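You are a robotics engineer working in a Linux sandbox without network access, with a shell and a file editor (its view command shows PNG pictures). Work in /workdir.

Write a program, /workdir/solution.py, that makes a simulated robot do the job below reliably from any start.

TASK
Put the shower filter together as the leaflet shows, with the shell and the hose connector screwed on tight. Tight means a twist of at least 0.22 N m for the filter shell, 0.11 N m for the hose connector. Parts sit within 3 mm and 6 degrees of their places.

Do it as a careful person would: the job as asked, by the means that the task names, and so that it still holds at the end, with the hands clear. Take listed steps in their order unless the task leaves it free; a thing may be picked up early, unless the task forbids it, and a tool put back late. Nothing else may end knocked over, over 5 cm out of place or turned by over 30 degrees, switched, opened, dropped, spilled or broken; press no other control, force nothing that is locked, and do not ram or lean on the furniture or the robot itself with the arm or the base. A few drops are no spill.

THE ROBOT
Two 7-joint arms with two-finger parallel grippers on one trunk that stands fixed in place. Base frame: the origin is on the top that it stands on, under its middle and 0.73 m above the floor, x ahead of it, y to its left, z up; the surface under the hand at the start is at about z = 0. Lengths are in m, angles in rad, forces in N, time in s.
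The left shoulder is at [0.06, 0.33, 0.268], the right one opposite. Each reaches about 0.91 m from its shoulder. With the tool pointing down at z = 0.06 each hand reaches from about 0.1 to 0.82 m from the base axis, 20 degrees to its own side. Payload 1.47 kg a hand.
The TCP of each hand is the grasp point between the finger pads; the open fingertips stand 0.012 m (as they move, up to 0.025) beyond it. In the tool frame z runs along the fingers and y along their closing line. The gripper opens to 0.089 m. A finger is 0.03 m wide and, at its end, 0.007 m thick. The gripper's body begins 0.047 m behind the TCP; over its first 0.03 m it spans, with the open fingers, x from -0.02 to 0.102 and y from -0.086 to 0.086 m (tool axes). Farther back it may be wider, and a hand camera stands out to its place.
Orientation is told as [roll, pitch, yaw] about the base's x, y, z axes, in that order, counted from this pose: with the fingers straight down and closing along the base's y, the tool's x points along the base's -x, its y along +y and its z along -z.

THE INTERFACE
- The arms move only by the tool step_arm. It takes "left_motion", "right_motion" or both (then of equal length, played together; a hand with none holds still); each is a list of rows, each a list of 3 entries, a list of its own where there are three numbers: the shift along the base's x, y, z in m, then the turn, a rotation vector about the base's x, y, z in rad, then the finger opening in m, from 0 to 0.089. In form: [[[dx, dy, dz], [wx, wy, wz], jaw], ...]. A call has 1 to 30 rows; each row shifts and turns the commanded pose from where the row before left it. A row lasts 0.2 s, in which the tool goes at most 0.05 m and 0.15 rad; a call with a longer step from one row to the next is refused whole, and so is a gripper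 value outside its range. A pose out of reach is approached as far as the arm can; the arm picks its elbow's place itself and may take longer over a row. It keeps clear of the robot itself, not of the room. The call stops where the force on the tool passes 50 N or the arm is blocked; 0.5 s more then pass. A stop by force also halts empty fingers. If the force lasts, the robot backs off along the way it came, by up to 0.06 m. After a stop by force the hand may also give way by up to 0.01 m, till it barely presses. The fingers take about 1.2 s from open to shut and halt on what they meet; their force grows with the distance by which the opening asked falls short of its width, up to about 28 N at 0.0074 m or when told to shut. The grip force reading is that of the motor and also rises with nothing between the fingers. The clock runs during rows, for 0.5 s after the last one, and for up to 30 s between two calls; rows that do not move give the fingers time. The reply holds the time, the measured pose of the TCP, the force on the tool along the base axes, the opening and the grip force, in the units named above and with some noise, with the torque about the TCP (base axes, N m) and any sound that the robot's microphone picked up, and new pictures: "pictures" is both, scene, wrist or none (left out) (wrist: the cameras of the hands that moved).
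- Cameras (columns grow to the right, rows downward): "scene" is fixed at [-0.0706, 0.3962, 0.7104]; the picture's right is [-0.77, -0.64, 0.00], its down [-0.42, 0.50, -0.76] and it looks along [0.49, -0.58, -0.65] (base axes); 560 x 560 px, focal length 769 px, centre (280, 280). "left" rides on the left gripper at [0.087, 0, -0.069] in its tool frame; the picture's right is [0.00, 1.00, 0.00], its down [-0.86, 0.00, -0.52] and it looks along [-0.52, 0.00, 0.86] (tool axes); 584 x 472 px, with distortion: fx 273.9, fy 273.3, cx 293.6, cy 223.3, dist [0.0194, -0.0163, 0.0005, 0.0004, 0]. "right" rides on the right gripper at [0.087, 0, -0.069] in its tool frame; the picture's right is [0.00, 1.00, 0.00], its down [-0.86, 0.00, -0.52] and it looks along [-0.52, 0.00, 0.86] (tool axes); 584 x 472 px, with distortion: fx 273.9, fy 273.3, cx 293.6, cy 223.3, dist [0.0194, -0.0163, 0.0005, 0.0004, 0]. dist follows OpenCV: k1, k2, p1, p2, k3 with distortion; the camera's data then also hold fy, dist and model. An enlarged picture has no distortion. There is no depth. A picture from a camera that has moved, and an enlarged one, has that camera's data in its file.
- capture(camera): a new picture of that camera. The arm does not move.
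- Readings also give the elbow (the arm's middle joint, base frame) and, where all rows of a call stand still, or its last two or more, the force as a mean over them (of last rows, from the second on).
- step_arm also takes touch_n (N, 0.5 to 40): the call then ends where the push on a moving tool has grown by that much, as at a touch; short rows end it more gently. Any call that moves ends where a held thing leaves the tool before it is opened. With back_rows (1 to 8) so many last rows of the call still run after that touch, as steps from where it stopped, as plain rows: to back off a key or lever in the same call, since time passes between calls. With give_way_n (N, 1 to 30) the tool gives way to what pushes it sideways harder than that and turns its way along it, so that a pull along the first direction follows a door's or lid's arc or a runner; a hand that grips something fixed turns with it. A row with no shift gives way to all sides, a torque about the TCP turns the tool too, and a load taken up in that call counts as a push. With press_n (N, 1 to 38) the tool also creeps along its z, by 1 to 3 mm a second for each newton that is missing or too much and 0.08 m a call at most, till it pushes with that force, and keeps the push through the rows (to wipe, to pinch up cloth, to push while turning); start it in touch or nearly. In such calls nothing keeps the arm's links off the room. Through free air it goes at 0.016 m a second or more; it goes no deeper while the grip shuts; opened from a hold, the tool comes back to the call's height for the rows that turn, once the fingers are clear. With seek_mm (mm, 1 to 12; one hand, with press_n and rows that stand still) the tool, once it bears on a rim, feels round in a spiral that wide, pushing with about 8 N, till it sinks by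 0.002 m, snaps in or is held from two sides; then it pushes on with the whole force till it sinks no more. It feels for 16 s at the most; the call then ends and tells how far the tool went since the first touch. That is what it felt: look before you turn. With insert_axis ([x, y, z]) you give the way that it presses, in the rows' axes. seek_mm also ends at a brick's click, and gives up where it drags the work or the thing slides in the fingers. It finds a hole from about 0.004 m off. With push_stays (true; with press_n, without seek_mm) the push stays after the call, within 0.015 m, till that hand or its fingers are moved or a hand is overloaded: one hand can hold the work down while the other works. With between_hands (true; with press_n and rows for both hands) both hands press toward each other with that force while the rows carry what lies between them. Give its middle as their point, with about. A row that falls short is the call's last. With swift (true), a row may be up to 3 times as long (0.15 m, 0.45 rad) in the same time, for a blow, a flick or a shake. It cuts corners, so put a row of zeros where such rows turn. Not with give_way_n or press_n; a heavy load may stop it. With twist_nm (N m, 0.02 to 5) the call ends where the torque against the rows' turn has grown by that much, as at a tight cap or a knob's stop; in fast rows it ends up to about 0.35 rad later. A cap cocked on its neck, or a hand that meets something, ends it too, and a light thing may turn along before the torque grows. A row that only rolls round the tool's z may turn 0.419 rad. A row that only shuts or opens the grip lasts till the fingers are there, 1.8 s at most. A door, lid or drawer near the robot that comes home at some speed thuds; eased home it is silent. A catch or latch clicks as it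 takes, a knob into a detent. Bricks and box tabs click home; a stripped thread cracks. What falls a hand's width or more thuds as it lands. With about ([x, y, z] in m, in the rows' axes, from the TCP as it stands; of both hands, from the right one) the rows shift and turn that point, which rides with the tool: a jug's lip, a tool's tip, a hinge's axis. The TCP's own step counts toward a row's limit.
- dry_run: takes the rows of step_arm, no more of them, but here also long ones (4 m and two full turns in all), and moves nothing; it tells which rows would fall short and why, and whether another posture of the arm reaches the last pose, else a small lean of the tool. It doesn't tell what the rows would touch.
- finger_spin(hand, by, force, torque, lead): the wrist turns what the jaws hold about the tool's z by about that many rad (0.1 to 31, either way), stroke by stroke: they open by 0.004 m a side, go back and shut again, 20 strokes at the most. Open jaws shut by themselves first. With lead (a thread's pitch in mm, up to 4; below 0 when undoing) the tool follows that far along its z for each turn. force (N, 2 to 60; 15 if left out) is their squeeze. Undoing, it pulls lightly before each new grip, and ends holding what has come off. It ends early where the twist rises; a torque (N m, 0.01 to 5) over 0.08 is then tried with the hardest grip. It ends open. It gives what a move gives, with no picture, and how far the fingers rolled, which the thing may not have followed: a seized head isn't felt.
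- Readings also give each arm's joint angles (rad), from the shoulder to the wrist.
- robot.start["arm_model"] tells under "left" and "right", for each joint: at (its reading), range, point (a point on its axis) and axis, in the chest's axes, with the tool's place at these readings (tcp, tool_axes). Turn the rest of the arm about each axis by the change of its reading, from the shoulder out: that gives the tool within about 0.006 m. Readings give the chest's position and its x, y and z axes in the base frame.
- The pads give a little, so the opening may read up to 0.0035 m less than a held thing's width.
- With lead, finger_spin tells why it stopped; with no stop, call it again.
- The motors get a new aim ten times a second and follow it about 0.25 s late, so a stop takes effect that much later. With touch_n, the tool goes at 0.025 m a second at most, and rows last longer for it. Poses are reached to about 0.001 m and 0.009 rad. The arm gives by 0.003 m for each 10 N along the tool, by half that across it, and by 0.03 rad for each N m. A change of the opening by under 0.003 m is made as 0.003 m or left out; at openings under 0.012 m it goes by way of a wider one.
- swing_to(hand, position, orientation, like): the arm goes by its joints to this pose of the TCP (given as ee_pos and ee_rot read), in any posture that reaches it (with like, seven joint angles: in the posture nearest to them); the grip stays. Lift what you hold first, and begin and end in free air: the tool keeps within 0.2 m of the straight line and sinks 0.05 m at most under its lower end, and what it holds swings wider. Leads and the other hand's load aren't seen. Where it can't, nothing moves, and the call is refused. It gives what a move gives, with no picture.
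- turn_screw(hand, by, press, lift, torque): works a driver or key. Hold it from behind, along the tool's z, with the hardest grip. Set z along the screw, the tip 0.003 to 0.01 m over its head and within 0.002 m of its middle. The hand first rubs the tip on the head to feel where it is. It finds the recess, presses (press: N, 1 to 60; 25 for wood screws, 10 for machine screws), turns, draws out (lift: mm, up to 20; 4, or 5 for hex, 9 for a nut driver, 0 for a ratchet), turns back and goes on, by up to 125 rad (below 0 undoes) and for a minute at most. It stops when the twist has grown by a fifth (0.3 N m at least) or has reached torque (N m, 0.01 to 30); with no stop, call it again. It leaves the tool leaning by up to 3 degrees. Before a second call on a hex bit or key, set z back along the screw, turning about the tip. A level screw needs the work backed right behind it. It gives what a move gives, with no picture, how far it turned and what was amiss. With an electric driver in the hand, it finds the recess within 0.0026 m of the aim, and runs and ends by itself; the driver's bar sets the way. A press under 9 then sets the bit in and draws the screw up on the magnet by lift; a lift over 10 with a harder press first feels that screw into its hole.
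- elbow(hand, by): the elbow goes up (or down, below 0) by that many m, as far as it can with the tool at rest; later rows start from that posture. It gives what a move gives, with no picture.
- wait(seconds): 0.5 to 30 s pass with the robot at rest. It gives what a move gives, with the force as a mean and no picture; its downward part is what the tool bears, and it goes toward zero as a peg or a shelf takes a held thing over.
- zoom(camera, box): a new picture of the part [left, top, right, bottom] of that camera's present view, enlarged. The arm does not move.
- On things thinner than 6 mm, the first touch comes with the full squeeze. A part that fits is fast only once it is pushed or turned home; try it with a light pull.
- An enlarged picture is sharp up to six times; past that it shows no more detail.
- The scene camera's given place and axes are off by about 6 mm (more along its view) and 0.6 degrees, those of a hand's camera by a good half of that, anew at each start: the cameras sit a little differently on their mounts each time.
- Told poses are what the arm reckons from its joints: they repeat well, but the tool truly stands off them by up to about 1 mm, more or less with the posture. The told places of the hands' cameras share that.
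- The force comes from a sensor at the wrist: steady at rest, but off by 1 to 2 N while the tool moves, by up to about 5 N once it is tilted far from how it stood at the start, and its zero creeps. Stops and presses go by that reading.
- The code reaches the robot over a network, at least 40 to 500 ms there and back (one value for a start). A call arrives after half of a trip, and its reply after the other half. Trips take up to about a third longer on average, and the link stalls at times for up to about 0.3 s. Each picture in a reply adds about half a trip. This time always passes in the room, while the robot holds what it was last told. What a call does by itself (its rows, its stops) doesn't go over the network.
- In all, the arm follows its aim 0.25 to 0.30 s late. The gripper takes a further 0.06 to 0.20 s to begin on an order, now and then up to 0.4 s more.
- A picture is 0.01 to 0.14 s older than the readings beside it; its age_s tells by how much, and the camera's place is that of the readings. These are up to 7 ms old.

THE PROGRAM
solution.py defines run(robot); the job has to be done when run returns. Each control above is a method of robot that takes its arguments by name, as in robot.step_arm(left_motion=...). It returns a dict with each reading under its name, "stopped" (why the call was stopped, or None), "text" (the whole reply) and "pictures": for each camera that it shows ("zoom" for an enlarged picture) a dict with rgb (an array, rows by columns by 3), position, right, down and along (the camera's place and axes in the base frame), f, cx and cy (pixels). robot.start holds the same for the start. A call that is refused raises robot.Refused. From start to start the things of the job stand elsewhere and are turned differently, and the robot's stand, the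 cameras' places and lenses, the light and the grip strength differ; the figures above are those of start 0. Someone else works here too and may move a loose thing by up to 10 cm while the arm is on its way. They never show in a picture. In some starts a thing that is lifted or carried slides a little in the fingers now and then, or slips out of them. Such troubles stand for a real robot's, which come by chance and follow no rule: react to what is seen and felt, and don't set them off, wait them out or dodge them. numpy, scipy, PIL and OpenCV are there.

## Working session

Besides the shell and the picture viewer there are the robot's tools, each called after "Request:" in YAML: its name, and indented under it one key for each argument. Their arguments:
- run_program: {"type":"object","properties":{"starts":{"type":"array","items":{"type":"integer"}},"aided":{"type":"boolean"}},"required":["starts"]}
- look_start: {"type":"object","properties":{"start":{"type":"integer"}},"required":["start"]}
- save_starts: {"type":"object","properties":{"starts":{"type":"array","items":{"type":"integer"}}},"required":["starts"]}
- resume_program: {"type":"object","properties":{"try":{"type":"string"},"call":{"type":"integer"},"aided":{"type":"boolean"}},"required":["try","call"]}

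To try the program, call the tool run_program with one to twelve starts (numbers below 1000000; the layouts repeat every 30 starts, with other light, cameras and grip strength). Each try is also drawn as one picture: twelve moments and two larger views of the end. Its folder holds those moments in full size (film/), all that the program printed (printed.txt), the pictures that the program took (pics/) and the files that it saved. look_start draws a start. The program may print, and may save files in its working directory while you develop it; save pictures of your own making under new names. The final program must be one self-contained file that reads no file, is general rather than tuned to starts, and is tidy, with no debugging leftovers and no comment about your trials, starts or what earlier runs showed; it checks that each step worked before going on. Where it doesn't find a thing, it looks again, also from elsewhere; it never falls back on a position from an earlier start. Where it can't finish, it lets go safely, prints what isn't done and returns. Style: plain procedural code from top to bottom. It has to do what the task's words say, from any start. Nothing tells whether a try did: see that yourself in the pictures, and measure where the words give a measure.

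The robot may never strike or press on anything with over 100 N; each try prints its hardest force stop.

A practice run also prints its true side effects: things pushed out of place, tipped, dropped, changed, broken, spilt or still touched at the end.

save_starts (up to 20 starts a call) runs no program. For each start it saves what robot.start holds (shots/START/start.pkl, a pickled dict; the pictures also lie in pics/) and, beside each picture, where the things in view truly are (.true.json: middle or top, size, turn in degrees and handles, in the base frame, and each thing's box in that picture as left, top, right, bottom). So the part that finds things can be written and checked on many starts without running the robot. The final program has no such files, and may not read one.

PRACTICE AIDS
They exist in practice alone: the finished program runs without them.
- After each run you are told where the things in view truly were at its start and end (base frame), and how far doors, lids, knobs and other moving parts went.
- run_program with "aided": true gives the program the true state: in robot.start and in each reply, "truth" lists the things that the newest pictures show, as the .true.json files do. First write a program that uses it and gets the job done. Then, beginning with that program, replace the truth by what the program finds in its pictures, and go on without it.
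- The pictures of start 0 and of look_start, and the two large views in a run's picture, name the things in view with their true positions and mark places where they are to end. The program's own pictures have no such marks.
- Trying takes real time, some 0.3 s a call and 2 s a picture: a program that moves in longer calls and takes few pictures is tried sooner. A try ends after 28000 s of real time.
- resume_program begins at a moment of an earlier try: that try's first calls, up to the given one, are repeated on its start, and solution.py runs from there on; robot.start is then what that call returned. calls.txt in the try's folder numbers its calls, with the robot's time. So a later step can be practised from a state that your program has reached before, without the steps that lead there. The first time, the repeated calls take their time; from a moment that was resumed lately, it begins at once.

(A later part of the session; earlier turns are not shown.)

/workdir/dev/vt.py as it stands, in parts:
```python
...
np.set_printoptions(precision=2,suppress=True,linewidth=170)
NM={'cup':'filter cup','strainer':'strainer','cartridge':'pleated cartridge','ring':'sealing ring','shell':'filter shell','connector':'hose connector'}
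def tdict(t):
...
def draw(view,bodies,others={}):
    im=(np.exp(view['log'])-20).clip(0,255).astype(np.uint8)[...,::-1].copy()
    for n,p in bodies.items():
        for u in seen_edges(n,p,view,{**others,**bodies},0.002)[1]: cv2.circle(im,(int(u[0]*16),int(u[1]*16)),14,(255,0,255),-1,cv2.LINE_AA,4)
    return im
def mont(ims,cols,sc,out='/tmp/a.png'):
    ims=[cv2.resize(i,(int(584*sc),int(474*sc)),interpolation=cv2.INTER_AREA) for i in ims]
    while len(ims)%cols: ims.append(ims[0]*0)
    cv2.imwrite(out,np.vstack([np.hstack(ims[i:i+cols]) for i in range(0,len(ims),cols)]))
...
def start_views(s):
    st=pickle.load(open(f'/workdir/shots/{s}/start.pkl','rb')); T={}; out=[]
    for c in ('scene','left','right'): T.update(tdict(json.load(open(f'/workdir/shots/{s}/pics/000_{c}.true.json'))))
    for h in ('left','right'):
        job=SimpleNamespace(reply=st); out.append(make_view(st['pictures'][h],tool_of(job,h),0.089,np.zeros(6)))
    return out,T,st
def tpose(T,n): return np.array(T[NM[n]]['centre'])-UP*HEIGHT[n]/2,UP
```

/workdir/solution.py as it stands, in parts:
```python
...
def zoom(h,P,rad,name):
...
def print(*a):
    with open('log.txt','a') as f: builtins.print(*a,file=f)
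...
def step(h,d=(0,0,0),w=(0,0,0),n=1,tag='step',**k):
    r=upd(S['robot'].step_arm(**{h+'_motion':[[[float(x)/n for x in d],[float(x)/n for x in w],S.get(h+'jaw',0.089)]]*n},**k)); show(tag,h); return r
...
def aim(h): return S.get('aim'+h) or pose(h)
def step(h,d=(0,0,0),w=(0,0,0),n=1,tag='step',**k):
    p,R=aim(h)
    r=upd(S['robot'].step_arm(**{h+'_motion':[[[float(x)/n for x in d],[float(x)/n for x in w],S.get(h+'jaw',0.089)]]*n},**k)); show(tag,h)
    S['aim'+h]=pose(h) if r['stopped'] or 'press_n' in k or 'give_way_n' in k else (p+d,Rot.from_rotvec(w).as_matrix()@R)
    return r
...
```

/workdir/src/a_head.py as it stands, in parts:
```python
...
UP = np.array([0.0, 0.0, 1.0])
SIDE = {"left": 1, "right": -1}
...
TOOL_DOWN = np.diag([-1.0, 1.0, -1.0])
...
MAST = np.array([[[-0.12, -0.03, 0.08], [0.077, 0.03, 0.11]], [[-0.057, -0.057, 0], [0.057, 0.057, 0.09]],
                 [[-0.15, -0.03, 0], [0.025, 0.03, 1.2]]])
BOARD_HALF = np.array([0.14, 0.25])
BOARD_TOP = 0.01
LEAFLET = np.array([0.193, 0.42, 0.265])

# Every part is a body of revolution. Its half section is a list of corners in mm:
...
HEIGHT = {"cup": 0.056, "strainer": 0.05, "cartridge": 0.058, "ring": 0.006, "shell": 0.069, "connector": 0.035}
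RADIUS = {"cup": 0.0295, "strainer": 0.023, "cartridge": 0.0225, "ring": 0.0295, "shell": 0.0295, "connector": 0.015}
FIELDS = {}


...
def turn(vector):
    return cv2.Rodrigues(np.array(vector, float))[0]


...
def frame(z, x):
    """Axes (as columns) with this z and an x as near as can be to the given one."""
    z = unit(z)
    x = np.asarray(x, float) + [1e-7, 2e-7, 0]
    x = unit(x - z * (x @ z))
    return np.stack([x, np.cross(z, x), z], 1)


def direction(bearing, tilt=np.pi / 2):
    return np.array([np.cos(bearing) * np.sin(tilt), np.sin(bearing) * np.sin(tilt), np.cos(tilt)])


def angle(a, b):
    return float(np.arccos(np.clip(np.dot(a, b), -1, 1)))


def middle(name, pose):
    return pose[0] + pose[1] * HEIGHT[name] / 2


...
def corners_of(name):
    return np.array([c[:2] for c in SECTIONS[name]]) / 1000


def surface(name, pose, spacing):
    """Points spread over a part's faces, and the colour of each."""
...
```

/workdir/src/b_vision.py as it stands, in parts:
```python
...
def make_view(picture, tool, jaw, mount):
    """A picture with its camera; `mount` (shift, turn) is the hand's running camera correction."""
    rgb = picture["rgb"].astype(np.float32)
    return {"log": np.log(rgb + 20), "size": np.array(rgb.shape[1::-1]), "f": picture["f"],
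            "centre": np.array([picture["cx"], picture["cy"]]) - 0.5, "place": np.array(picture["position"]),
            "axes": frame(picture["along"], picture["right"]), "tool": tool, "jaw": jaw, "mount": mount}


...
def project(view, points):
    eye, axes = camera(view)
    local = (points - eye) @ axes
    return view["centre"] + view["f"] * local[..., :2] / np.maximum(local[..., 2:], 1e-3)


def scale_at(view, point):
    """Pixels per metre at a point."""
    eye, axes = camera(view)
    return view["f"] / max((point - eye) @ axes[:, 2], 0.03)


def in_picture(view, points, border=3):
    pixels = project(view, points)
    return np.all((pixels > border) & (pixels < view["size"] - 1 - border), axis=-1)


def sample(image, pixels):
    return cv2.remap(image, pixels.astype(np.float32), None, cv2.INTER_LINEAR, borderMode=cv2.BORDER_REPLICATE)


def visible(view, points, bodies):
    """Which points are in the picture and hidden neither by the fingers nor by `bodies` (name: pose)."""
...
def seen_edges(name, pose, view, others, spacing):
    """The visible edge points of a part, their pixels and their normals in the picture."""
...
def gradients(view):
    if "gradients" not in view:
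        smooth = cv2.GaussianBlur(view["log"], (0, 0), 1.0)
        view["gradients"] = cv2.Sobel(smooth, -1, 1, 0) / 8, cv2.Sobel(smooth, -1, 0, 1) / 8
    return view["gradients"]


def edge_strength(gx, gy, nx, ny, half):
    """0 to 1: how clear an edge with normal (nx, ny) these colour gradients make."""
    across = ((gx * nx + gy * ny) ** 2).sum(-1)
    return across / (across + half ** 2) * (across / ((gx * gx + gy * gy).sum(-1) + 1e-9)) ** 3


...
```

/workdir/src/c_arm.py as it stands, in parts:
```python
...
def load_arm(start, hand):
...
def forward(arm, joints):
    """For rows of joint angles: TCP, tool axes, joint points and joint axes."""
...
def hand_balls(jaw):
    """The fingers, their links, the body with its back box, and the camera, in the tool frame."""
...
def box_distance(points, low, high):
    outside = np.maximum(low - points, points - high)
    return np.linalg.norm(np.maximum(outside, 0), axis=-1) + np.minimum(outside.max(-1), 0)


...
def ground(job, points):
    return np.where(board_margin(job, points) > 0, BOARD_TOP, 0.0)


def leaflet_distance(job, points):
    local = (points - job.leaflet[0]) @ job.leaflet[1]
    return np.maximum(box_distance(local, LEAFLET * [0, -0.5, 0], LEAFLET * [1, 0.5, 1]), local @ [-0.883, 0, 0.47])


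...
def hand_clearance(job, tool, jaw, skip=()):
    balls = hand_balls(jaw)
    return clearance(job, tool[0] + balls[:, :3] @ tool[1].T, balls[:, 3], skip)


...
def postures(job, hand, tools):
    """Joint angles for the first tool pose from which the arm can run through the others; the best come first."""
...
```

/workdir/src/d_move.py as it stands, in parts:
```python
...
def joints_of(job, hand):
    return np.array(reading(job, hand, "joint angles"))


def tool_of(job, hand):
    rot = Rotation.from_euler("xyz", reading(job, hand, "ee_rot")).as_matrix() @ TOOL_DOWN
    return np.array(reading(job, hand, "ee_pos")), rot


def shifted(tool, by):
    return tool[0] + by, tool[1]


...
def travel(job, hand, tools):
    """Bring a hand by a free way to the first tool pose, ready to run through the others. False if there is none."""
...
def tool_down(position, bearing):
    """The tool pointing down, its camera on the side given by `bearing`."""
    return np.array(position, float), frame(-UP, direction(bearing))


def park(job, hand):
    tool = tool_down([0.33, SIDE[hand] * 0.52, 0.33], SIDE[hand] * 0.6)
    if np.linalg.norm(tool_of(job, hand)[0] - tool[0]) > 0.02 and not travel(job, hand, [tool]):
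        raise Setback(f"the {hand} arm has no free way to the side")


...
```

View /tmp/a.png

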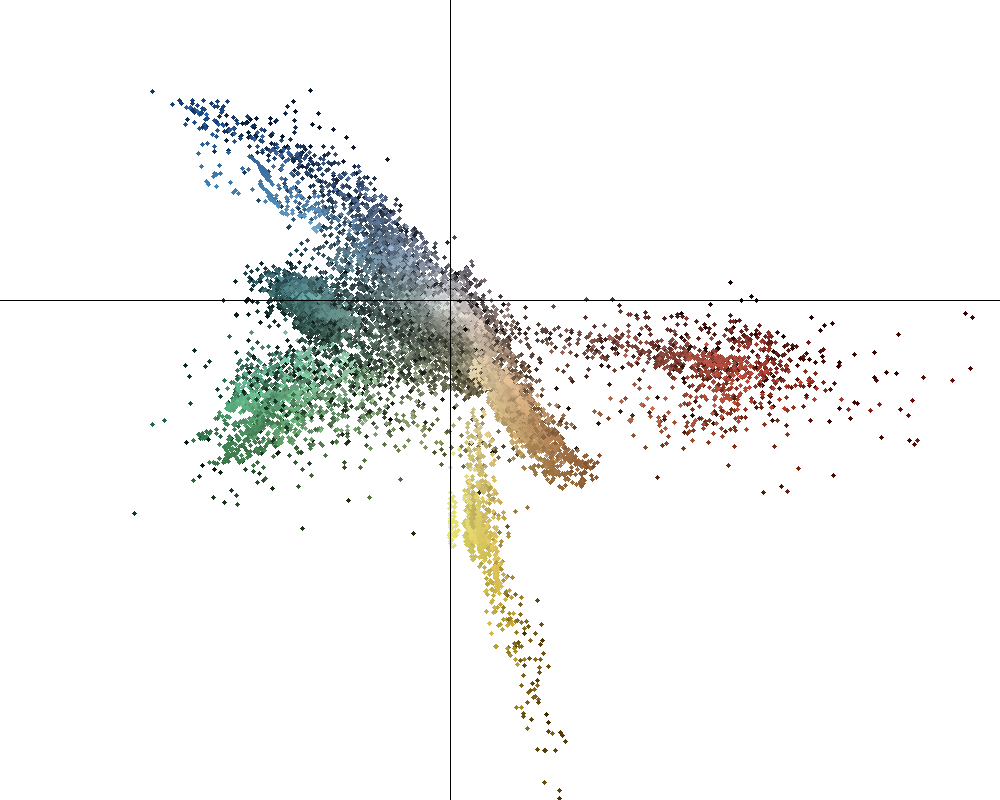

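```bash
cd /workdir && python - <<'E'
s=open('/workdir/src/a_head.py').read()
s=s.replace('''FIELDS = {}
''','''LYING_TILT = {"cup": 1.62, "strainer": 1.95, "cartridge": 1.57, "ring": 1.57, "shell": 1.57, "connector": 1.75}
FIELDS = {}

# Each colour is a stretch in the plane (log red/green, log blue/green): its two ends and its width.
COLOURS = {
    "blue": ((-0.2, 0.17), (-0.8, 0.55), 0.08), "teal": ((-0.28, -0.03), (-0.5, 0.0), 0.06),
    "green": ((-0.36, -0.23), (-0.65, -0.44), 0.07), "white": ((-0.03, -0.01), (0.03, -0.07), 0.055),
    "wood": ((0.12, -0.23), (0.4, -0.52), 0.055), "yellow": ((0.04, -0.52), (0.22, -1.2), 0.06),
    "red": ((0.5, -0.12), (1.3, -0.27), 0.12), "cream": ((-0.1, -0.15), (0.06, -0.16), 0.07),
    "steel": ((-0.08, -0.03), (0.03, -0.07), 0.07),
}
''',1).replace('BOARD_TOP = 0.01\n','BOARD_TOP = 0.01\nRAILS = np.array([-0.055, -0.125, 0.0]), np.array([0.04, 0.022, 0.017])\n')
open('/workdir/src/a_head.py','w').write(s)
E
cat > src/e_find.py <<'E'
# ---------------------------------------------------------------- finding things

def likeness(view, colour):
    """0 to 1 for each pixel: how much it is of this colour."""
    if colour not in view:
        smooth = cv2.GaussianBlur(view["log"], (0, 0), 0.8)
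        a, b, width = (np.array(value, np.float32) for value in COLOURS[colour])
        offset = smooth[..., [0, 2]] - smooth[..., 1:2] - a
        offset -= np.clip(offset @ (b - a) / ((b - a) @ (b - a)), 0, 1)[..., None] * (b - a)
        view[colour] = 1 / (1 + ((offset ** 2).sum(-1) / (1.7 * width) ** 2) ** 2)
    return view[colour]


def edge_maps(view, slack):
    """Edge clearness for eight directions, spread by `slack` pixels."""
    if ("edges", 0) not in view:
        gx, gy = gradients(view)
        view["edges", 0] = np.array([edge_strength(gx, gy, np.float32(np.cos(a)), np.float32(np.sin(a)), 0.05)
                                     for a in np.arange(8) * np.pi / 8])
    if ("edges", slack) not in view:
        disc = cv2.getStructuringElement(cv2.MORPH_ELLIPSE, (2 * slack + 1,) * 2)
        view["edges", slack] = np.array([cv2.dilate(cv2.blur(m, (3, 3)), disc) for m in view["edges", 0]])
    return view["edges", slack]


def rate(name, pose, views, others, shifts=np.zeros((1, 3)), slack=0.0):
    """0 to 1 for each shift of a pose: how well the part's edges and colours agree with the pictures."""
    points, colours = surface(name, pose, 0.004)
    centre, sums = middle(name, pose), {}
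    for view in views:
        if not in_picture(view, centre, -20):
            continue
        moved = (project(view, centre + shifts) - project(view, centre))[:, None] + 0.5
        _, pixels, normals = seen_edges(name, pose, view, others, 0.003)
        u, v = np.clip(pixels + moved, 0, view["size"] - 1).astype(int).transpose(2, 0, 1)
        ways = np.round(np.arctan2(normals[:, 1], normals[:, 0]) * 8 / np.pi).astype(int) % 8
        sums.setdefault("edge", []).append(edge_maps(view, round(slack * scale_at(view, centre)))[ways, v, u])
        seen = visible(view, points, {**others, name: pose})
        for colour in set(colours[seen]) - {""}:
            pixels = project(view, points[seen & (colours == colour)])
            u, v = np.clip(pixels + moved, 0, view["size"] - 1).astype(int).transpose(2, 0, 1)
            sums.setdefault(colour, []).append(likeness(view, colour)[v, u])
    if len(sums) < 2:
        return np.zeros(len(shifts))
    edges, tints = np.hstack(sums.pop("edge")), [np.hstack(values) for values in sums.values()]
    weights = [min(tint.shape[1], 30) for tint in tints]
    tint = np.exp(np.average([np.log(tint.mean(1) + 0.01) for tint in tints], 0, weights))
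    return edges.sum(1) / (edges.shape[1] + 8) * tint


def rest_height(name, axis):
    """How high a part's middle is over a level top that it rests on."""
    r, z = corners_of(name).T
    return -((z - HEIGHT[name] / 2) * axis[2] - r * np.hypot(*axis[:2])).min()


def resting_poses(job, name, spot, upright):
    """The ways in which a part may rest with its middle over a spot."""
    axes = [UP]
    if not upright:
        axes += [direction(a, 0.35) for a in np.arange(6) * np.pi / 3]
        symmetric = name in ("cartridge", "ring")
        axes += [direction(a, LYING_TILT[name]) for a in np.arange(10 if symmetric else 20) * np.pi / 10]
        axes += [] if symmetric else [-UP]
        axes += [direction(a, 2.6) for a in np.arange(8) * np.pi / 4] if name == "shell" else []
    spot = np.array([spot[0], spot[1], ground(job, spot)])
    return [(spot + UP * rest_height(name, axis) - axis * HEIGHT[name] / 2, axis) for axis in axes]


def search(name, poses, views, others, reach):
    """The best rating and pose that can be had from these poses, shifted by up to `reach` and then fitted."""
    grid = np.arange(-round(reach / 0.003), round(reach / 0.003) + 1) * 0.003
    shifts = np.array(list(itertools.product(grid, grid, [0])))
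    ratings = np.array([rate(name, pose, views, others, shifts, 0.0018) for pose in poses])
    best = 0.0, poses[0]
    for i in np.argsort(-ratings.max(1))[:4]:
        if ratings[i].max() > max(0.6 * ratings.max(), 0.03):
            pose = poses[i][0] + shifts[ratings[i].argmax()], poses[i][1]
            near = [view for view in views if in_picture(view, middle(name, pose), -20)]
            pose = fit(name, pose, near, others, (0.002, 0.0015, 0.001, 0.0008, 0.0005))
            best = max(best, (rate(name, pose, near, others)[0], pose), key=lambda entry: entry[0])
    return best


def plan_view(views, points, colour, hidden=None):
    """How much a grid of points is of a colour, as a mean over the pictures that show them."""
    total, count = np.zeros(points.shape[:2], np.float32), np.full(points.shape[:2], 1e-3, np.float32)
    for view in views:
        seen = visible(view, points.reshape(-1, 3), {}).reshape(total.shape)
        image = likeness(view, colour).copy()
        for body in hidden or []:
            hull = cv2.convexHull(np.clip(project(view, body), -2e4, 2e4).astype(np.int32))
            cv2.fillConvexPoly(image, hull, 0)
            cv2.polylines(image, [hull], True, 0, 7)
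        total += seen * sample(image, project(view, points))
        count += seen
    return total / count


def table_grid(height):
    x, y = np.mgrid[0.06:0.66:0.003, -0.72:0.72:0.003]
    return np.stack([x, y, np.full_like(x, height)], -1)


def patch(views, colour, height):
    """Middle, axes and half size of the largest patch of a colour; its y axis runs along its length."""
    points = table_grid(height)
    labels, count = ndimage.label(ndimage.binary_opening(plan_view(views, points, colour) > 0.4, iterations=2))
    if not count:
        return None
    largest = labels == 1 + np.bincount(labels.ravel())[1:].argmax()
    centre, size, degrees = cv2.minAreaRect(points[largest][:, :2].astype(np.float32))
    yaw = (np.radians(degrees + 90 * (size[0] > size[1])) + np.pi / 2) % np.pi - np.pi / 2
    return np.array([*centre, 0]), turn(UP * yaw), np.array([min(size) / 2, max(size) / 2, height])


def find_leaflet(views):
    """The middle of the leaflet's foot and its axes: where a white strip of its width begins."""
    points = table_grid(0.0)
    white, best = plan_view(views, points, "white"), (-1.0, None)
    pivot = np.array(white.shape[::-1]) / 2
    for degrees in range(-25, 26):
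        warp = cv2.getRotationMatrix2D(pivot, degrees, 1)
        strips = cv2.blur(cv2.warpAffine(white, warp, white.shape[::-1]), (round(LEAFLET[1] / 0.003), 5))
        rise = strips[5:] - strips[:-5]
        row, column = np.unravel_index(rise.argmax(), rise.shape)
        j, i = cv2.invertAffineTransform(warp) @ [column, row + 2.5, 1]
        place = points[0, 0] + 0.003 * np.array([i, j, 0]), turn(-UP * np.radians(-degrees))
        best = max(best, (rise.max(), place), key=lambda entry: entry[0])
    return best[1] if best[0] > 0.25 else None


def find_furniture(job, views):
    board, cloth, leaflet = patch(views, "teal", BOARD_TOP), patch(views, "yellow", 0.015), find_leaflet(views)
    if board is None or leaflet is None or abs(board[2][:2] - BOARD_HALF).max() > 0.025:
        return False
    job.board, job.leaflet = board[:2], leaflet
    job.boxes["rails"] = board[0] + board[1] @ RAILS[0], board[1], RAILS[1]
    if cloth is not None and cloth[2][1] > 0.03:
        job.boxes["cloth"] = cloth[0], cloth[1], cloth[2] + [0.005, 0.005, 0.035]
    return True


def likely_spots(job, name, views, others):
    """Where the part's main colour shows, other than on things that are accounted for."""
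    points = table_grid(0.007 + min(HEIGHT[name], 0.06) / 2)
    face = np.array([[x, y * LEAFLET[1], z] for x, z in ((0, 0), (0.15, LEAFLET[2])) for y in (-0.51, 0.51)])
    hidden = [job.leaflet[0] + face @ job.leaflet[1].T] + [surface(*body, 0.008)[0] for body in others.items()]
    heat = cv2.GaussianBlur(plan_view(views, points, MAIN_COLOUR[name], hidden), (0, 0), RADIUS[name] * 0.75 / 0.003)
    free = np.minimum(box_distance(points, *MAST[1]), leaflet_distance(job, points) + 0.01) > 0.015
    for arm in job.arm.values():
        free &= np.linalg.norm((points - arm.point[0])[..., :2], axis=-1) > 0.09
    peaks = free & (heat == ndimage.maximum_filter(heat, 11)) & (heat > 0.02)
    return points[peaks][np.argsort(-heat[peaks])[:6]]


def find_part(job, name, views, others):
    """Rating and pose of a loose part anywhere on the table."""
    best = 0.0, None
    spots = likely_spots(job, name, views, others)
    for upright in (True, False):
        if len(spots) and best[0] < SURE[name]:
            poses = [pose for spot in spots[:6 if upright else 4] for pose in resting_poses(job, name, spot, upright)]
            best = max(best, search(name, poses, views, others, 0.027), key=lambda entry: entry[0])
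    return best


E
python - <<'E'
s=open('/workdir/src/a_head.py').read()
s=s.replace('''FIELDS = {}
''','''MAIN_COLOUR = {"cup": "white", "strainer": "blue", "cartridge": "green", "ring": "red", "shell": "white",
               "connector": "steel"}
SURE = {"cup": 0.35, "strainer": 0.35, "cartridge": 0.35, "ring": 0.35, "shell": 0.35, "connector": 0.35}
FIELDS = {}
''',1)
open('/workdir/src/a_head.py','w').write(s)
E
cat > dev/exp5.py <<'E'
import pickle
def new_job(robot):
    start = robot.start
    job = SimpleNamespace(robot=robot, reply=start, parts={}, boxes={}, board=(np.array([0.3, 0, 0]), np.eye(3)),
                          leaflet=(np.array([0.7, 0, 0]), np.eye(3)),
                          arm={h: load_arm(start, h) for h in SIDE}, mount={h: np.zeros(6) for h in SIDE},
                          held=dict.fromkeys(SIDE), jaw=dict.fromkeys(SIDE, 0.089))
    job.aim = {h: tool_of(job, h) for h in SIDE}
    return job
def run(robot):
    job=new_job(robot); out=[]
    for h in SIDE: step(job,h,[-0.04,0,0.1],rows=3)
    for h in SIDE: print(travel(job,h,[tool_down([0.41,SIDE[h]*0.2,0.42],0)]), joints_of(job,h).round(2))
    for h in SIDE:
        for box in ([0,0,330,280],[254,0,584,280]):
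            r=robot.zoom(camera=h,box=box); z=dict(r['pictures']['zoom']); z.update(hand=h,tcp=tool_of(job,h),truth=r.get('truth')); out.append(z)
    pickle.dump(out,open('pics.pkl','wb'))
E
cat src/[a-e]_*.py dev/exp5.py > solution.py
cat > dev/fake.py <<'E'
exec(open('/workdir/dev/vt.py').read())
def truth_job(s):
    vs,T,st=start_views(s)
    job = SimpleNamespace(reply=dict(st), parts={n:tpose(T,n) for n in NM}, boxes={}, arm={h: load_arm(st, h) for h in SIDE}, mount={h: np.zeros(6) for h in SIDE},
                          held=dict.fromkeys(SIDE), jaw=dict.fromkeys(SIDE, 0.089),fitted=[])
    b=T['teal work board']; R=turn(UP*np.radians(b['yaw']+90)); job.board=np.array(b['centre'])*[1,1,0],R
    job.boxes['rails']=job.board[0]+R@RAILS[0],R,RAILS[1]
    b=T['shower filter leaflet']; R=turn(UP*np.radians(b['yaw']+90)); job.leaflet=np.array(b['centre'])*[1,1,0]-R[:,0]*0.0965,R
    if 'face cloth' in T: job.boxes['cloth']=np.array(T['face cloth']['centre'])*[1,1,0]+[.01,0,0],np.eye(3),np.array([.06,.125,.05])
    job.aim = {h: tool_of(job, h) for h in SIDE}
    return job
def setq(job,h,q):
    p,R=forward(job.arm[h],q[None])[:2]; job.reply.update({h+'_joint angles':list(q),h+'_ee_pos':p[0],h+'_ee_rot':Rotation.from_matrix(R[0]@TOOL_DOWN).as_euler('xyz')}); job.aim[h]=p[0],R[0]
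def swing(job,h,q,depth=0): setq(job,h,q); LEGS.append(job.aim[h][0])
LEGS=[]
E
cat > /tmp/t.py <<'E'
exec(open('dev/fake.py').read())
print(len(hand_balls(0.05)))
job=truth_job(9)
def tv(h,tools):
    LEGS.clear(); t=time.time(); ok=travel(job,h,tools); print(h,ok,'%.1fs'%(time.time()-t),joints_of(job,h),*LEGS)
for h in SIDE: tv(h,[tool_down([0.41,SIDE[h]*0.2,0.42],0)])
tv('left',[tool_down([0.33,0.52,0.33],0.6)])
c=job.parts['cup'][0]
for b in range(-180,180,45): tv('right',[tool_down(c+[0,0,.14],np.radians(b)),tool_down(c+[0,0,.05],np.radians(b))])
tv('right',[tool_down([0.33,-0.52,0.33],-0.6)])
for az in (-60,-75,-90,-105):
    R=frame(direction(np.radians(az),np.radians(110)),UP); t=(c+UP*0.026-R[:,2]*0.011,R)
    print(hand_clearance(job,t,0.089,('cup','strainer','cartridge')))
    job.parts.pop('strainer',0)
    tv('left',[shifted(t,-R[:,2]*0.07),t]); tv('left',[tool_down([0.33,0.52,0.33],0.6)])
E
python /tmp/t.py
```

```text
180
left True 0.3s [ 0.34 -0.31  0.01  1.8   0.    1.65  0.35] [0.41 0.2  0.42]
right True 0.0s [ 0.34 -0.31  0.01  1.8   0.    1.65  0.35] [ 0.41 -0.2   0.42]
left True 0.0s [-0.61 -0.51 -0.    2.22 -0.    1.43 -0.01] [0.33 0.52 0.33]
right True 0.0s [ 1.04 -0.29 -0.    2.58 -0.    0.85 -2.1 ] [ 0.24 -0.03  0.15]
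right True 0.0s [ 1.9  -0.43 -0.84  2.56 -0.4   0.91 -2.57] [ 0.24 -0.03  0.15]
right True 0.1s [ 1.04 -0.29 -0.    2.58 -0.    0.85  2.61] [ 0.24 -0.03  0.15]
right True 0.0s [ 1.04 -0.29 -0.    2.57 -0.    0.85  1.82] [ 0.24 -0.03  0.15]
right True 0.0s [ 1.06 -0.29 -0.02  2.57 -0.01  0.85  1.05] [ 0.24 -0.03  0.15]
right True 0.0s [ 1.04 -0.29  0.    2.57  0.    0.85  0.25] [ 0.24 -0.03  0.15]
right True 0.0s [ 1.03 -0.29  0.01  2.57  0.    0.85 -0.53] [ 0.24 -0.03  0.15]
right True 0.0s [ 1.02 -0.29  0.01  2.58  0.01  0.85 -1.32] [ 0.24 -0.03  0.15]
right True 0.0s [-0.61 -0.51 -0.    2.22 -0.    1.43 -0.01] [ 0.33 -0.52  0.33]
0.008451135146616072
left False 0.0s [-0.61 -0.51 -0.    2.22 -0.    1.43 -0.01]
left True 0.0s [-0.61 -0.51 -0.    2.22 -0.    1.43 -0.01]
0.00845113606452292
left False 0.0s [-0.61 -0.51 -0.    2.22 -0.    1.43 -0.01]
left True 0.0s [-0.61 -0.51 -0.    2.22 -0.    1.43 -0.01]
0.008451137225075726
left True 0.2s [ 2.25 -1.13 -2.55  2.93 -1.28 -0.54 -0.95] [0.34 0.22 0.3 ] [0.34 0.22 0.3 ] [0.34 0.22 0.3 ] [0.24 0.05 0.3 ] [0.24 0.05 0.06]
left True 0.2s [-0.61 -0.51 -0.    2.22 -0.    1.43 -0.01] [0.24 0.05 0.3 ] [0.34 0.22 0.3 ] [0.34 0.22 0.3 ] [0.34 0.22 0.3 ] [0.33 0.52 0.33]
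0.008451138549184813
left True 0.3s [ 1.8  -1.43 -2.16  2.84 -0.75  0.29 -1.45] [0.31 0.4  0.3 ] [0.29 0.28 0.3 ] [0.28 0.17 0.3 ] [0.26 0.05 0.3 ] [0.26 0.05 0.06]
left True 0.1s [-0.61 -0.51 -0.    2.22 -0.    1.43 -0.01] [0.26 0.05 0.3 ] [0.28 0.17 0.3 ] [0.29 0.28 0.3 ] [0.31 0.4  0.3 ] [0.33 0.52 0.33]
```

```bash
cd /workdir && cat > /tmp/t.py <<'E'
exec(open('dev/fake.py').read())
job=truth_job(9); job.parts={}
park(job,'right');park(job,'left')
for x in (0.2,0.26,0.32):
  for y in (-0.2,-0.1,-0.05,0,0.05):
    o=[]
    for az in (-60,-75,-90,-105):
        c=np.array([x,y,0.01])
        R=frame(direction(np.radians(az),np.radians(110)),UP); t=(c+UP*0.026-R[:,2]*0.011,R)
        q=postures(job,'left',[shifted(t,-R[:,2]*0.05+UP*0.03),t])
        o.append(' '.join('%4.1f'%v for v in q[0]) if len(q) else '-'*34)
    print('%.2f %5.2f'%(x,y),' | '.join(o))
E
python /tmp/t.py
```

```text
0.20 -0.20 ---------------------------------- | ---------------------------------- | -0.2  0.7  1.2  2.5  2.7  0.6  2.7 |  1.3  0.3 -0.3  2.5  2.2  1.1 -2.8
0.20 -0.10 ---------------------------------- | ---------------------------------- |  2.6 -1.4 -2.1  3.0 -0.3 -0.9 -1.5 |  2.3 -1.5 -1.8  2.8  0.7 -0.3 -2.4
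0.20 -0.05  0.3 -0.6  1.6  3.0 -2.6  0.8 -2.6 | ---------------------------------- | ---------------------------------- |  1.5  0.1 -0.9  2.8  1.8  1.2 -2.9
0.20  0.00 ---------------------------------- | ---------------------------------- | ---------------------------------- |  2.0 -1.6 -1.7  2.7  2.2 -0.5  2.3
0.20  0.05 ---------------------------------- | ---------------------------------- | ---------------------------------- |  1.8 -1.6 -1.8  2.6  2.4 -0.6  2.0
0.26 -0.20 ---------------------------------- | -0.0  0.5  1.1  2.5  3.0  0.8  2.7 | -0.3  0.9  1.2  2.4  2.5  0.4  2.6 |  1.2  0.4 -0.4  2.4  2.0  1.1 -2.7
0.26 -0.10 ---------------------------------- |  2.7 -1.7 -2.0  2.9 -0.1 -1.2 -1.7 |  2.4 -1.5 -2.0  2.9 -0.0 -0.6 -1.7 |  1.4  0.3 -0.8  2.6  1.9  1.3 -2.8
0.26 -0.05 ---------------------------------- |  2.6 -1.4 -2.2  3.1 -0.4 -1.1 -1.5 |  1.3  0.1 -0.7  2.9  2.1  1.1 -2.9 |  2.2 -1.7 -1.7  2.4  2.2 -0.5  2.3
0.26  0.00 ---------------------------------- |  1.8 -0.5 -1.5  3.0  2.3  0.7  2.9 |  1.5 -0.0 -1.1  2.9  1.8  1.2 -2.9 |  2.1 -1.7 -1.7  2.4  2.4 -0.6  2.1
0.26  0.05 ---------------------------------- | ---------------------------------- |  1.6 -1.6 -1.8  2.7  2.2 -0.5  2.3 |  1.8 -0.7 -1.8  2.8  0.8  0.7 -2.6
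0.32 -0.20 ---------------------------------- | -0.1  0.7  1.1  2.4  2.8  0.7  2.7 |  1.2  0.4 -0.4  2.4  2.3  1.0 -2.7 |  0.7  0.5  0.0  2.2  1.8  1.1 -2.7
0.32 -0.10 ---------------------------------- |  2.5 -1.6 -2.0  2.9 -0.0 -0.9 -1.7 |  1.4  0.3 -0.8  2.6  2.1  1.2 -2.8 |  1.2  0.4 -0.7  2.4  1.8  1.4 -2.7
0.32 -0.05  2.7 -1.7 -2.1  2.9 -0.2 -1.4 -1.6 |  2.4 -1.3 -2.2  2.9 -0.4 -0.9 -1.3 |  1.3  0.2 -0.9  2.7  2.0  1.3 -2.8 |  0.4  0.3 -0.0  2.5  1.6  1.2 -2.8
0.32  0.00 ---------------------------------- |  2.2 -1.1 -2.4  3.0 -0.8 -0.7 -1.1 |  1.2  0.2 -1.0  2.8  1.8  1.3 -2.8 |  0.3  0.3 -0.0  2.5  1.4  1.3 -2.8
0.32  0.05 ---------------------------------- |  2.0 -1.0 -2.5  3.0 -1.3 -0.5 -0.8 |  1.8 -1.7 -1.7  2.5  2.3 -0.5  2.2 |  1.6 -1.4 -1.9  2.7 -0.5  0.6 -1.6
```

Request:
run_program:
  starts: [0,17,24,12,26,2]
  aided: true

```text
start 0: the program ran to its end; ended at 12 s after 8 calls; force stops 0; side effects: none; picture: runs/016_start0/film.png
truly, at the start (base frame, m): filter cup middle [0.338, 0.105, 0.033], turned 127.0 degrees; strainer middle [0.197, -0.094, 0.035], turned 89.0 degrees; pleated cartridge middle [0.41, -0.116, 0.039], turned 171.0 degrees; sealing ring middle [0.236, -0.28, 0.02], turned -95.0 degrees; filter shell middle [0.429, -0.207, 0.045], turned 177.0 degrees; hose connector middle [0.487, -0.005, 0.013], turned 124.0 degrees; shower filter leaflet middle [0.6, -0.173, 0.133], turned -90.0 degrees; teal work board middle [0.302, -0.16, 0.009], turned -95.0 degrees; face cloth middle [0.462, 0.393, 0.018], its own corners [[0.519, 0.395, 0.003], [0.496, 0.291, 0.018], [0.442, 0.271, 0.029], [0.519, 0.509, 0.003]], 29% lying open
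truly, at the end (base frame, m): filter cup middle [0.338, 0.105, 0.033], turned 127.0 degrees; strainer middle [0.197, -0.094, 0.035], turned 89.0 degrees; pleated cartridge middle [0.41, -0.116, 0.039], turned 171.0 degrees; sealing ring middle [0.236, -0.28, 0.02], turned -95.0 degrees; filter shell middle [0.429, -0.207, 0.045], turned 177.0 degrees; hose connector middle [0.487, -0.005, 0.013], turned 124.0 degrees; shower filter leaflet middle [0.6, -0.173, 0.133], turned -90.0 degrees; teal work board middle [0.302, -0.16, 0.009], turned -95.0 degrees; face cloth middle [0.462, 0.393, 0.018], its own corners [[0.519, 0.395, 0.003], [0.496, 0.291, 0.018], [0.442, 0.271, 0.029], [0.519, 0.509, 0.003]], 29% lying open
True [ 0.35 -0.3   0.01  1.8   0.    1.65  0.35]
True [ 0.37 -0.3  -0.01  1.8  -0.    1.65  0.36]

start 17: the program ran to its end; ended at 11 s after 8 calls; force stops 0; side effects: none; picture: runs/016_start17/film.png
truly, at the start (base frame, m): filter cup middle [0.404, 0.297, 0.029], turned -8.0 degrees; strainer middle [0.176, 0.036, 0.032], turned -67.0 degrees; pleated cartridge middle [0.39, 0.038, 0.039], turned -118.0 degrees; sealing ring middle [0.269, -0.123, 0.02], turned -91.0 degrees; filter shell middle [0.413, -0.128, 0.045], turned -119.0 degrees; hose connector middle [0.407, 0.108, 0.028], turned -158.0 degrees; teal work board middle [0.326, 0.001, 0.009], turned -91.0 degrees; shower filter leaflet middle [0.587, 0.041, 0.133], turned -90.0 degrees
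truly, at the end (base frame, m): filter cup middle [0.404, 0.297, 0.029], turned -8.0 degrees; strainer middle [0.176, 0.036, 0.032], turned -67.0 degrees; pleated cartridge middle [0.39, 0.038, 0.039], turned -118.0 degrees; sealing ring middle [0.269, -0.123, 0.02], turned -91.0 degrees; filter shell middle [0.413, -0.128, 0.045], turned -119.0 degrees; hose connector middle [0.407, 0.108, 0.028], turned -158.0 degrees; shower filter leaflet middle [0.587, 0.041, 0.133], turned -90.0 degrees
True [ 0.36 -0.31 -0.    1.8  -0.    1.65  0.35]
True [ 0.29 -0.31  0.05  1.8   0.02  1.64  0.34]

start 24: the program ran to its end; ended at 13 s after 8 calls; force stops 0; side effects: none; picture: runs/016_start24/film.png
truly, at the start (base frame, m): filter cup middle [0.295, -0.088, 0.038], turned 167.0 degrees; strainer middle [0.114, -0.034, 0.031], turned 43.0 degrees; pleated cartridge middle [0.334, 0.052, 0.039], turned -168.0 degrees; sealing ring middle [0.215, -0.175, 0.02], turned -90.0 degrees; filter shell middle [0.34, -0.22, 0.045], turned 144.0 degrees; hose connector middle [0.365, -0.07, 0.028], turned -74.0 degrees; shower filter leaflet middle [0.533, -0.074, 0.133], turned -91.0 degrees; teal work board middle [0.27, -0.05, 0.009], turned -90.0 degrees
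truly, at the end (base frame, m): filter cup middle [0.295, -0.088, 0.038], turned 167.0 degrees; strainer middle [0.114, -0.034, 0.031], turned 43.0 degrees; pleated cartridge middle [0.334, 0.052, 0.039], turned -168.0 degrees; sealing ring middle [0.215, -0.175, 0.02], turned -90.0 degrees; filter shell middle [0.34, -0.22, 0.045], turned 144.0 degrees; hose connector middle [0.365, -0.07, 0.028], turned -74.0 degrees; shower filter leaflet middle [0.533, -0.074, 0.133], turned -91.0 degrees
True [ 0.32 -0.31  0.03  1.8   0.01  1.65  0.34]
True [ 0.33 -0.31  0.02  1.8   0.    1.64  0.35]

start 12: the program ran to its end; ended at 11 s after 8 calls; force stops 0; side effects: none; picture: runs/016_start12/film.png
truly, at the start (base frame, m): filter cup middle [0.375, -0.319, 0.028], turned 33.0 degrees; strainer middle [0.204, -0.002, 0.035], turned -15.0 degrees; pleated cartridge middle [0.444, 0.075, 0.039], turned -97.0 degrees; sealing ring middle [0.257, -0.169, 0.02], turned -91.0 degrees; filter shell middle [0.365, -0.188, 0.045], turned -43.0 degrees; hose connector middle [0.363, -0.037, 0.028], turned -168.0 degrees; shower filter leaflet middle [0.59, -0.05, 0.133], turned -90.0 degrees; teal work board middle [0.314, -0.045, 0.009], turned -91.0 degrees
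truly, at the end (base frame, m): filter cup middle [0.375, -0.319, 0.028], turned 33.0 degrees; strainer middle [0.204, -0.002, 0.035], turned -15.0 degrees; pleated cartridge middle [0.444, 0.075, 0.039], turned -97.0 degrees; sealing ring middle [0.257, -0.169, 0.02], turned -91.0 degrees; filter shell middle [0.365, -0.188, 0.045], turned -43.0 degrees; hose connector middle [0.363, -0.037, 0.028], turned -168.0 degrees; shower filter leaflet middle [0.59, -0.05, 0.133], turned -90.0 degrees
True [ 0.31 -0.31  0.04  1.8   0.01  1.65  0.34]
True [ 0.33 -0.3   0.02  1.8   0.    1.65  0.35]

start 26: the program ran to its end; ended at 12 s after 8 calls; force stops 0; side effects: none; picture: runs/016_start26/film.png
truly, at the start (base frame, m): filter cup middle [0.344, -0.433, 0.028], turned -37.0 degrees; strainer middle [0.194, 0.01, 0.035], turned -62.0 degrees; pleated cartridge middle [0.381, 0.036, 0.039], turned -23.0 degrees; sealing ring middle [0.273, -0.286, 0.02], turned -90.0 degrees; filter shell middle [0.43, -0.108, 0.045], turned 112.0 degrees; hose connector middle [0.448, -0.197, 0.028], turned 66.0 degrees; shower filter leaflet middle [0.59, -0.053, 0.133], turned -88.0 degrees; teal work board middle [0.328, -0.161, 0.009], turned -90.0 degrees
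truly, at the end (base frame, m): filter cup middle [0.344, -0.433, 0.028], turned -37.0 degrees; strainer middle [0.194, 0.01, 0.035], turned -62.0 degrees; pleated cartridge middle [0.381, 0.036, 0.039], turned -23.0 degrees; sealing ring middle [0.273, -0.286, 0.02], turned -90.0 degrees; filter shell middle [0.43, -0.108, 0.045], turned 112.0 degrees; hose connector middle [0.448, -0.197, 0.028], turned 66.0 degrees; shower filter leaflet middle [0.59, -0.053, 0.133], turned -88.0 degrees; teal work board middle [0.328, -0.161, 0.009], turned -90.0 degrees; face cloth middle [0.462, 0.393, 0.018], its own corners [[0.519, 0.395, 0.003], [0.496, 0.292, 0.018], [0.442, 0.271, 0.029], [0.519, 0.51, 0.003]], 29% lying open
True [ 0.31 -0.31  0.03  1.8   0.01  1.65  0.35]
True [ 0.32 -0.3   0.02  1.8   0.01  1.65  0.35]

start 2: the program ran to its end; ended at 14 s after 8 calls; force stops 0; side effects: none; picture: runs/016_start2/film.png
truly, at the start (base frame, m): filter cup middle [0.384, 0.183, 0.038], turned -21.0 degrees; strainer middle [0.24, 0.099, 0.035], turned -135.0 degrees; pleated cartridge middle [0.439, -0.044, 0.039], turned -1.0 degrees; sealing ring middle [0.24, -0.18, 0.02], turned -93.0 degrees; filter shell middle [0.407, -0.159, 0.045], turned 42.0 degrees; hose connector middle [0.372, -0.001, 0.028], turned 144.0 degrees; shower filter leaflet middle [0.593, -0.039, 0.133], turned -92.0 degrees; teal work board middle [0.302, -0.058, 0.009], turned -93.0 degrees; face cloth middle [0.462, 0.493, 0.018], its own corners [[0.52, 0.495, 0.003], [0.496, 0.391, 0.018], [0.442, 0.371, 0.029], [0.519, 0.609, 0.003]], 29% lying open
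truly, at the end (base frame, m): filter cup middle [0.384, 0.183, 0.038], turned -21.0 degrees; strainer middle [0.24, 0.099, 0.035], turned -135.0 degrees; pleated cartridge middle [0.439, -0.044, 0.039], turned -1.0 degrees; sealing ring middle [0.24, -0.18, 0.02], turned -93.0 degrees; filter shell middle [0.407, -0.159, 0.045], turned 42.0 degrees; hose connector middle [0.372, -0.001, 0.028], turned 144.0 degrees; shower filter leaflet middle [0.593, -0.039, 0.133], turned -92.0 degrees
True [ 0.37 -0.3  -0.01  1.8   0.    1.65  0.36]
True [ 0.32 -0.31  0.03  1.8   0.    1.65  0.35]
```

```bash
cd /workdir && cat > dev/tdet.py <<'E'
exec(open('dev/fake.py').read())
ims=[]
for d in sys.argv[1:]:
    s=int(d.split('start')[1]); pics=pickle.load(open(d+'/pics.pkl','rb'))
    tj=truth_job(s%30); job=truth_job(s%30); job.parts={}; job.boxes={}; T=start_views(s%30)[1]
    views=[make_view(z,z['tcp'],0.089,np.zeros(6)) for z in pics]
    t=time.time(); ok=find_furniture(job,views)
    yaw=lambda R:np.degrees(np.arctan2(R[1,0],R[0,0]))
    print(s,ok,'board',(job.board[0]-tj.board[0])[:2]*1000,'%.1f'%(yaw(job.board[1])-yaw(tj.board[1])),'leaf',(job.leaflet[0]-tj.leaflet[0])[:2]*1000,'%.1f %.1f'%(yaw(job.leaflet[1]),yaw(tj.leaflet[1])),job.boxes.get('cloth',[0,0,0])[::2],'%.1fs'%(time.time()-t))
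    for n in ('cartridge','ring','cup','shell','strainer','connector'):
        t=time.time(); r,p=find_part(job,n,views,job.parts)
        if p is None: print('   ',n,'none'); continue
        job.parts[n]=p; print('    %-9s %.2f'%(n,r),(middle(n,p)-T[NM[n]]['centre'])*1000,'tilt %.0f/%d'%(np.degrees(angle(p[1],UP)),T[NM[n]]['tilt']),'%.1fs'%(time.time()-t))
    for v in views:
        im=draw(v,job.parts); at,ax,half=job.boxes['rails']
        cv2.polylines(im,[project(v,at+(np.array([[1,1,1],[1,-1,1],[-1,-1,1],[-1,1,1]])*half)@ax.T).astype(np.int32)],True,(0,255,255)); ims.append(im)
mont(ims[:8],4,0.8)
E
python dev/tdet.py runs/016_start{0,17,24,12,26,2}
```

```text
0 True board [-3.43 -1.26] -0.7 leaf [ -4. -10.] 0.0 0.0 (array([0.48, 0.39, 0.  ]), array([0.06, 0.12, 0.05])) 0.8s
    cartridge 0.32 [-2.23 -4.71  0.18] tilt 6/0 1.9s
    ring      0.42 [-11.11  -4.37  -7.17] tilt 1/0 0.5s
    cup       0.30 [ 4.21 -1.99  0.26] tilt 19/18 3.1s
    shell     0.47 [-5.38 -3.86 -0.09] tilt 1/0 0.5s
    strainer  0.27 [3.23 0.23 4.67] tilt 17/0 2.0s
    connector 0.26 [-168.66  603.7     9.07] tilt 16/109 0.9s
17 True board [-3.22  4.08] -0.1 leaf [-3.  7.] 0.0 0.0 (array([0.47, 0.54, 0.  ]), array([0.06, 0.12, 0.05])) 0.8s
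    cartridge 0.48 [-2.66  2.03  4.29] tilt 2/0 0.7s
    ring      0.44 [-8.9   9.39 -6.83] tilt 1/0 0.4s
    cup       0.40 [-3.21 -0.08 -0.54] tilt 90/90 2.7s
    shell     0.59 [-4.54  7.06  1.53] tilt 1/0 0.4s
    strainer  0.38 [ 4.09  3.86 10.79] tilt 22/24 2.3s
    connector 0.41 [-2.03  5.05  2.81] tilt 4/0 0.4s
24 True board [-1.5 -1. ] 0.0 leaf [-3.01  3.32] 0.0 -1.0 (array([0.42, 0.5 , 0.  ]), array([0.06, 0.12, 0.05])) 0.7s
    cartridge 0.60 [-4.77  1.44 -3.76] tilt 1/0 0.7s
    ring      0.72 [-7.53 -2.4  -8.37] tilt 4/0 0.4s
    cup       0.47 [-2.23 -2.27 -1.9 ] tilt 2/0 0.4s
    shell     0.52 [-1.73 -2.5  -1.24] tilt 0/0 0.4s
    strainer  0.21 [ 2.15 -5.5   7.56] tilt 19/18 2.2s
    connector 0.42 [-2.8  -0.66 -4.25] tilt 2/0 0.4s
12 True board [-0.32 -3.94] 0.1 leaf [0.87 1.31] -1.0 0.0 (array([0.47, 0.49, 0.  ]), array([0.06, 0.12, 0.05])) 0.9s
    cartridge 0.23 [-3.67 -4.36 -3.  ] tilt 4/0 2.6s
    ring      0.46 [-5.4   3.96 -6.76] tilt 3/0 0.4s
    cup       0.42 [2.59 3.17 2.17] tilt 2/0 0.5s
    shell     0.61 [1.31 4.58 1.33] tilt 2/0 0.5s
    strainer  0.47 [ 2.53  0.47 10.64] tilt 9/0 2.3s
    connector 0.36 [1.78 6.35 2.31] tilt 1/0 0.4s
26 True board [-1.  -5.5] 0.0 leaf [ 0.38 -5.79] -3.0 2.0 (array([0.47, 0.39, 0.  ]), array([0.06, 0.12, 0.05])) 0.9s
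    cartridge 0.27 [ 4.15 -1.57 -1.71] tilt 3/0 2.5s
    ring      0.41 [ 2.19 -3.08 -3.67] tilt 1/0 0.5s
    cup       0.58 [ 1.92 -4.44 -3.57] tilt 1/0 0.4s
    shell     0.38 [ 4.63 -3.49 -0.5 ] tilt 1/0 0.5s
    strainer  0.24 [ 1.69 -0.32  2.2 ] tilt 3/0 1.6s
    connector 0.27 [-169.13  802.7   -13.9 ] tilt 102/0 0.9s
2 True board [1.11 4.59] 0.0 leaf [-1.08  3.94] 2.0 -2.0 (array([0.47, 0.5 , 0.  ]), array([0.07, 0.13, 0.05])) 0.8s
    cartridge 0.47 [-0.72  2.7  -5.01] tilt 2/0 0.8s
    ring      0.62 [-3.01  0.02 -6.59] tilt 3/0 0.4s
    cup       0.38 [-2.67  7.76 -2.21] tilt 177/0 3.4s
    shell     0.50 [ 0.1   0.31 -0.63] tilt 1/0 0.5s
    strainer  0.44 [-0.37  7.53 -2.93] tilt 1/0 0.4s
    connector 0.27 [ 1.3   3.54 -4.12] tilt 105/0 1.1s
```

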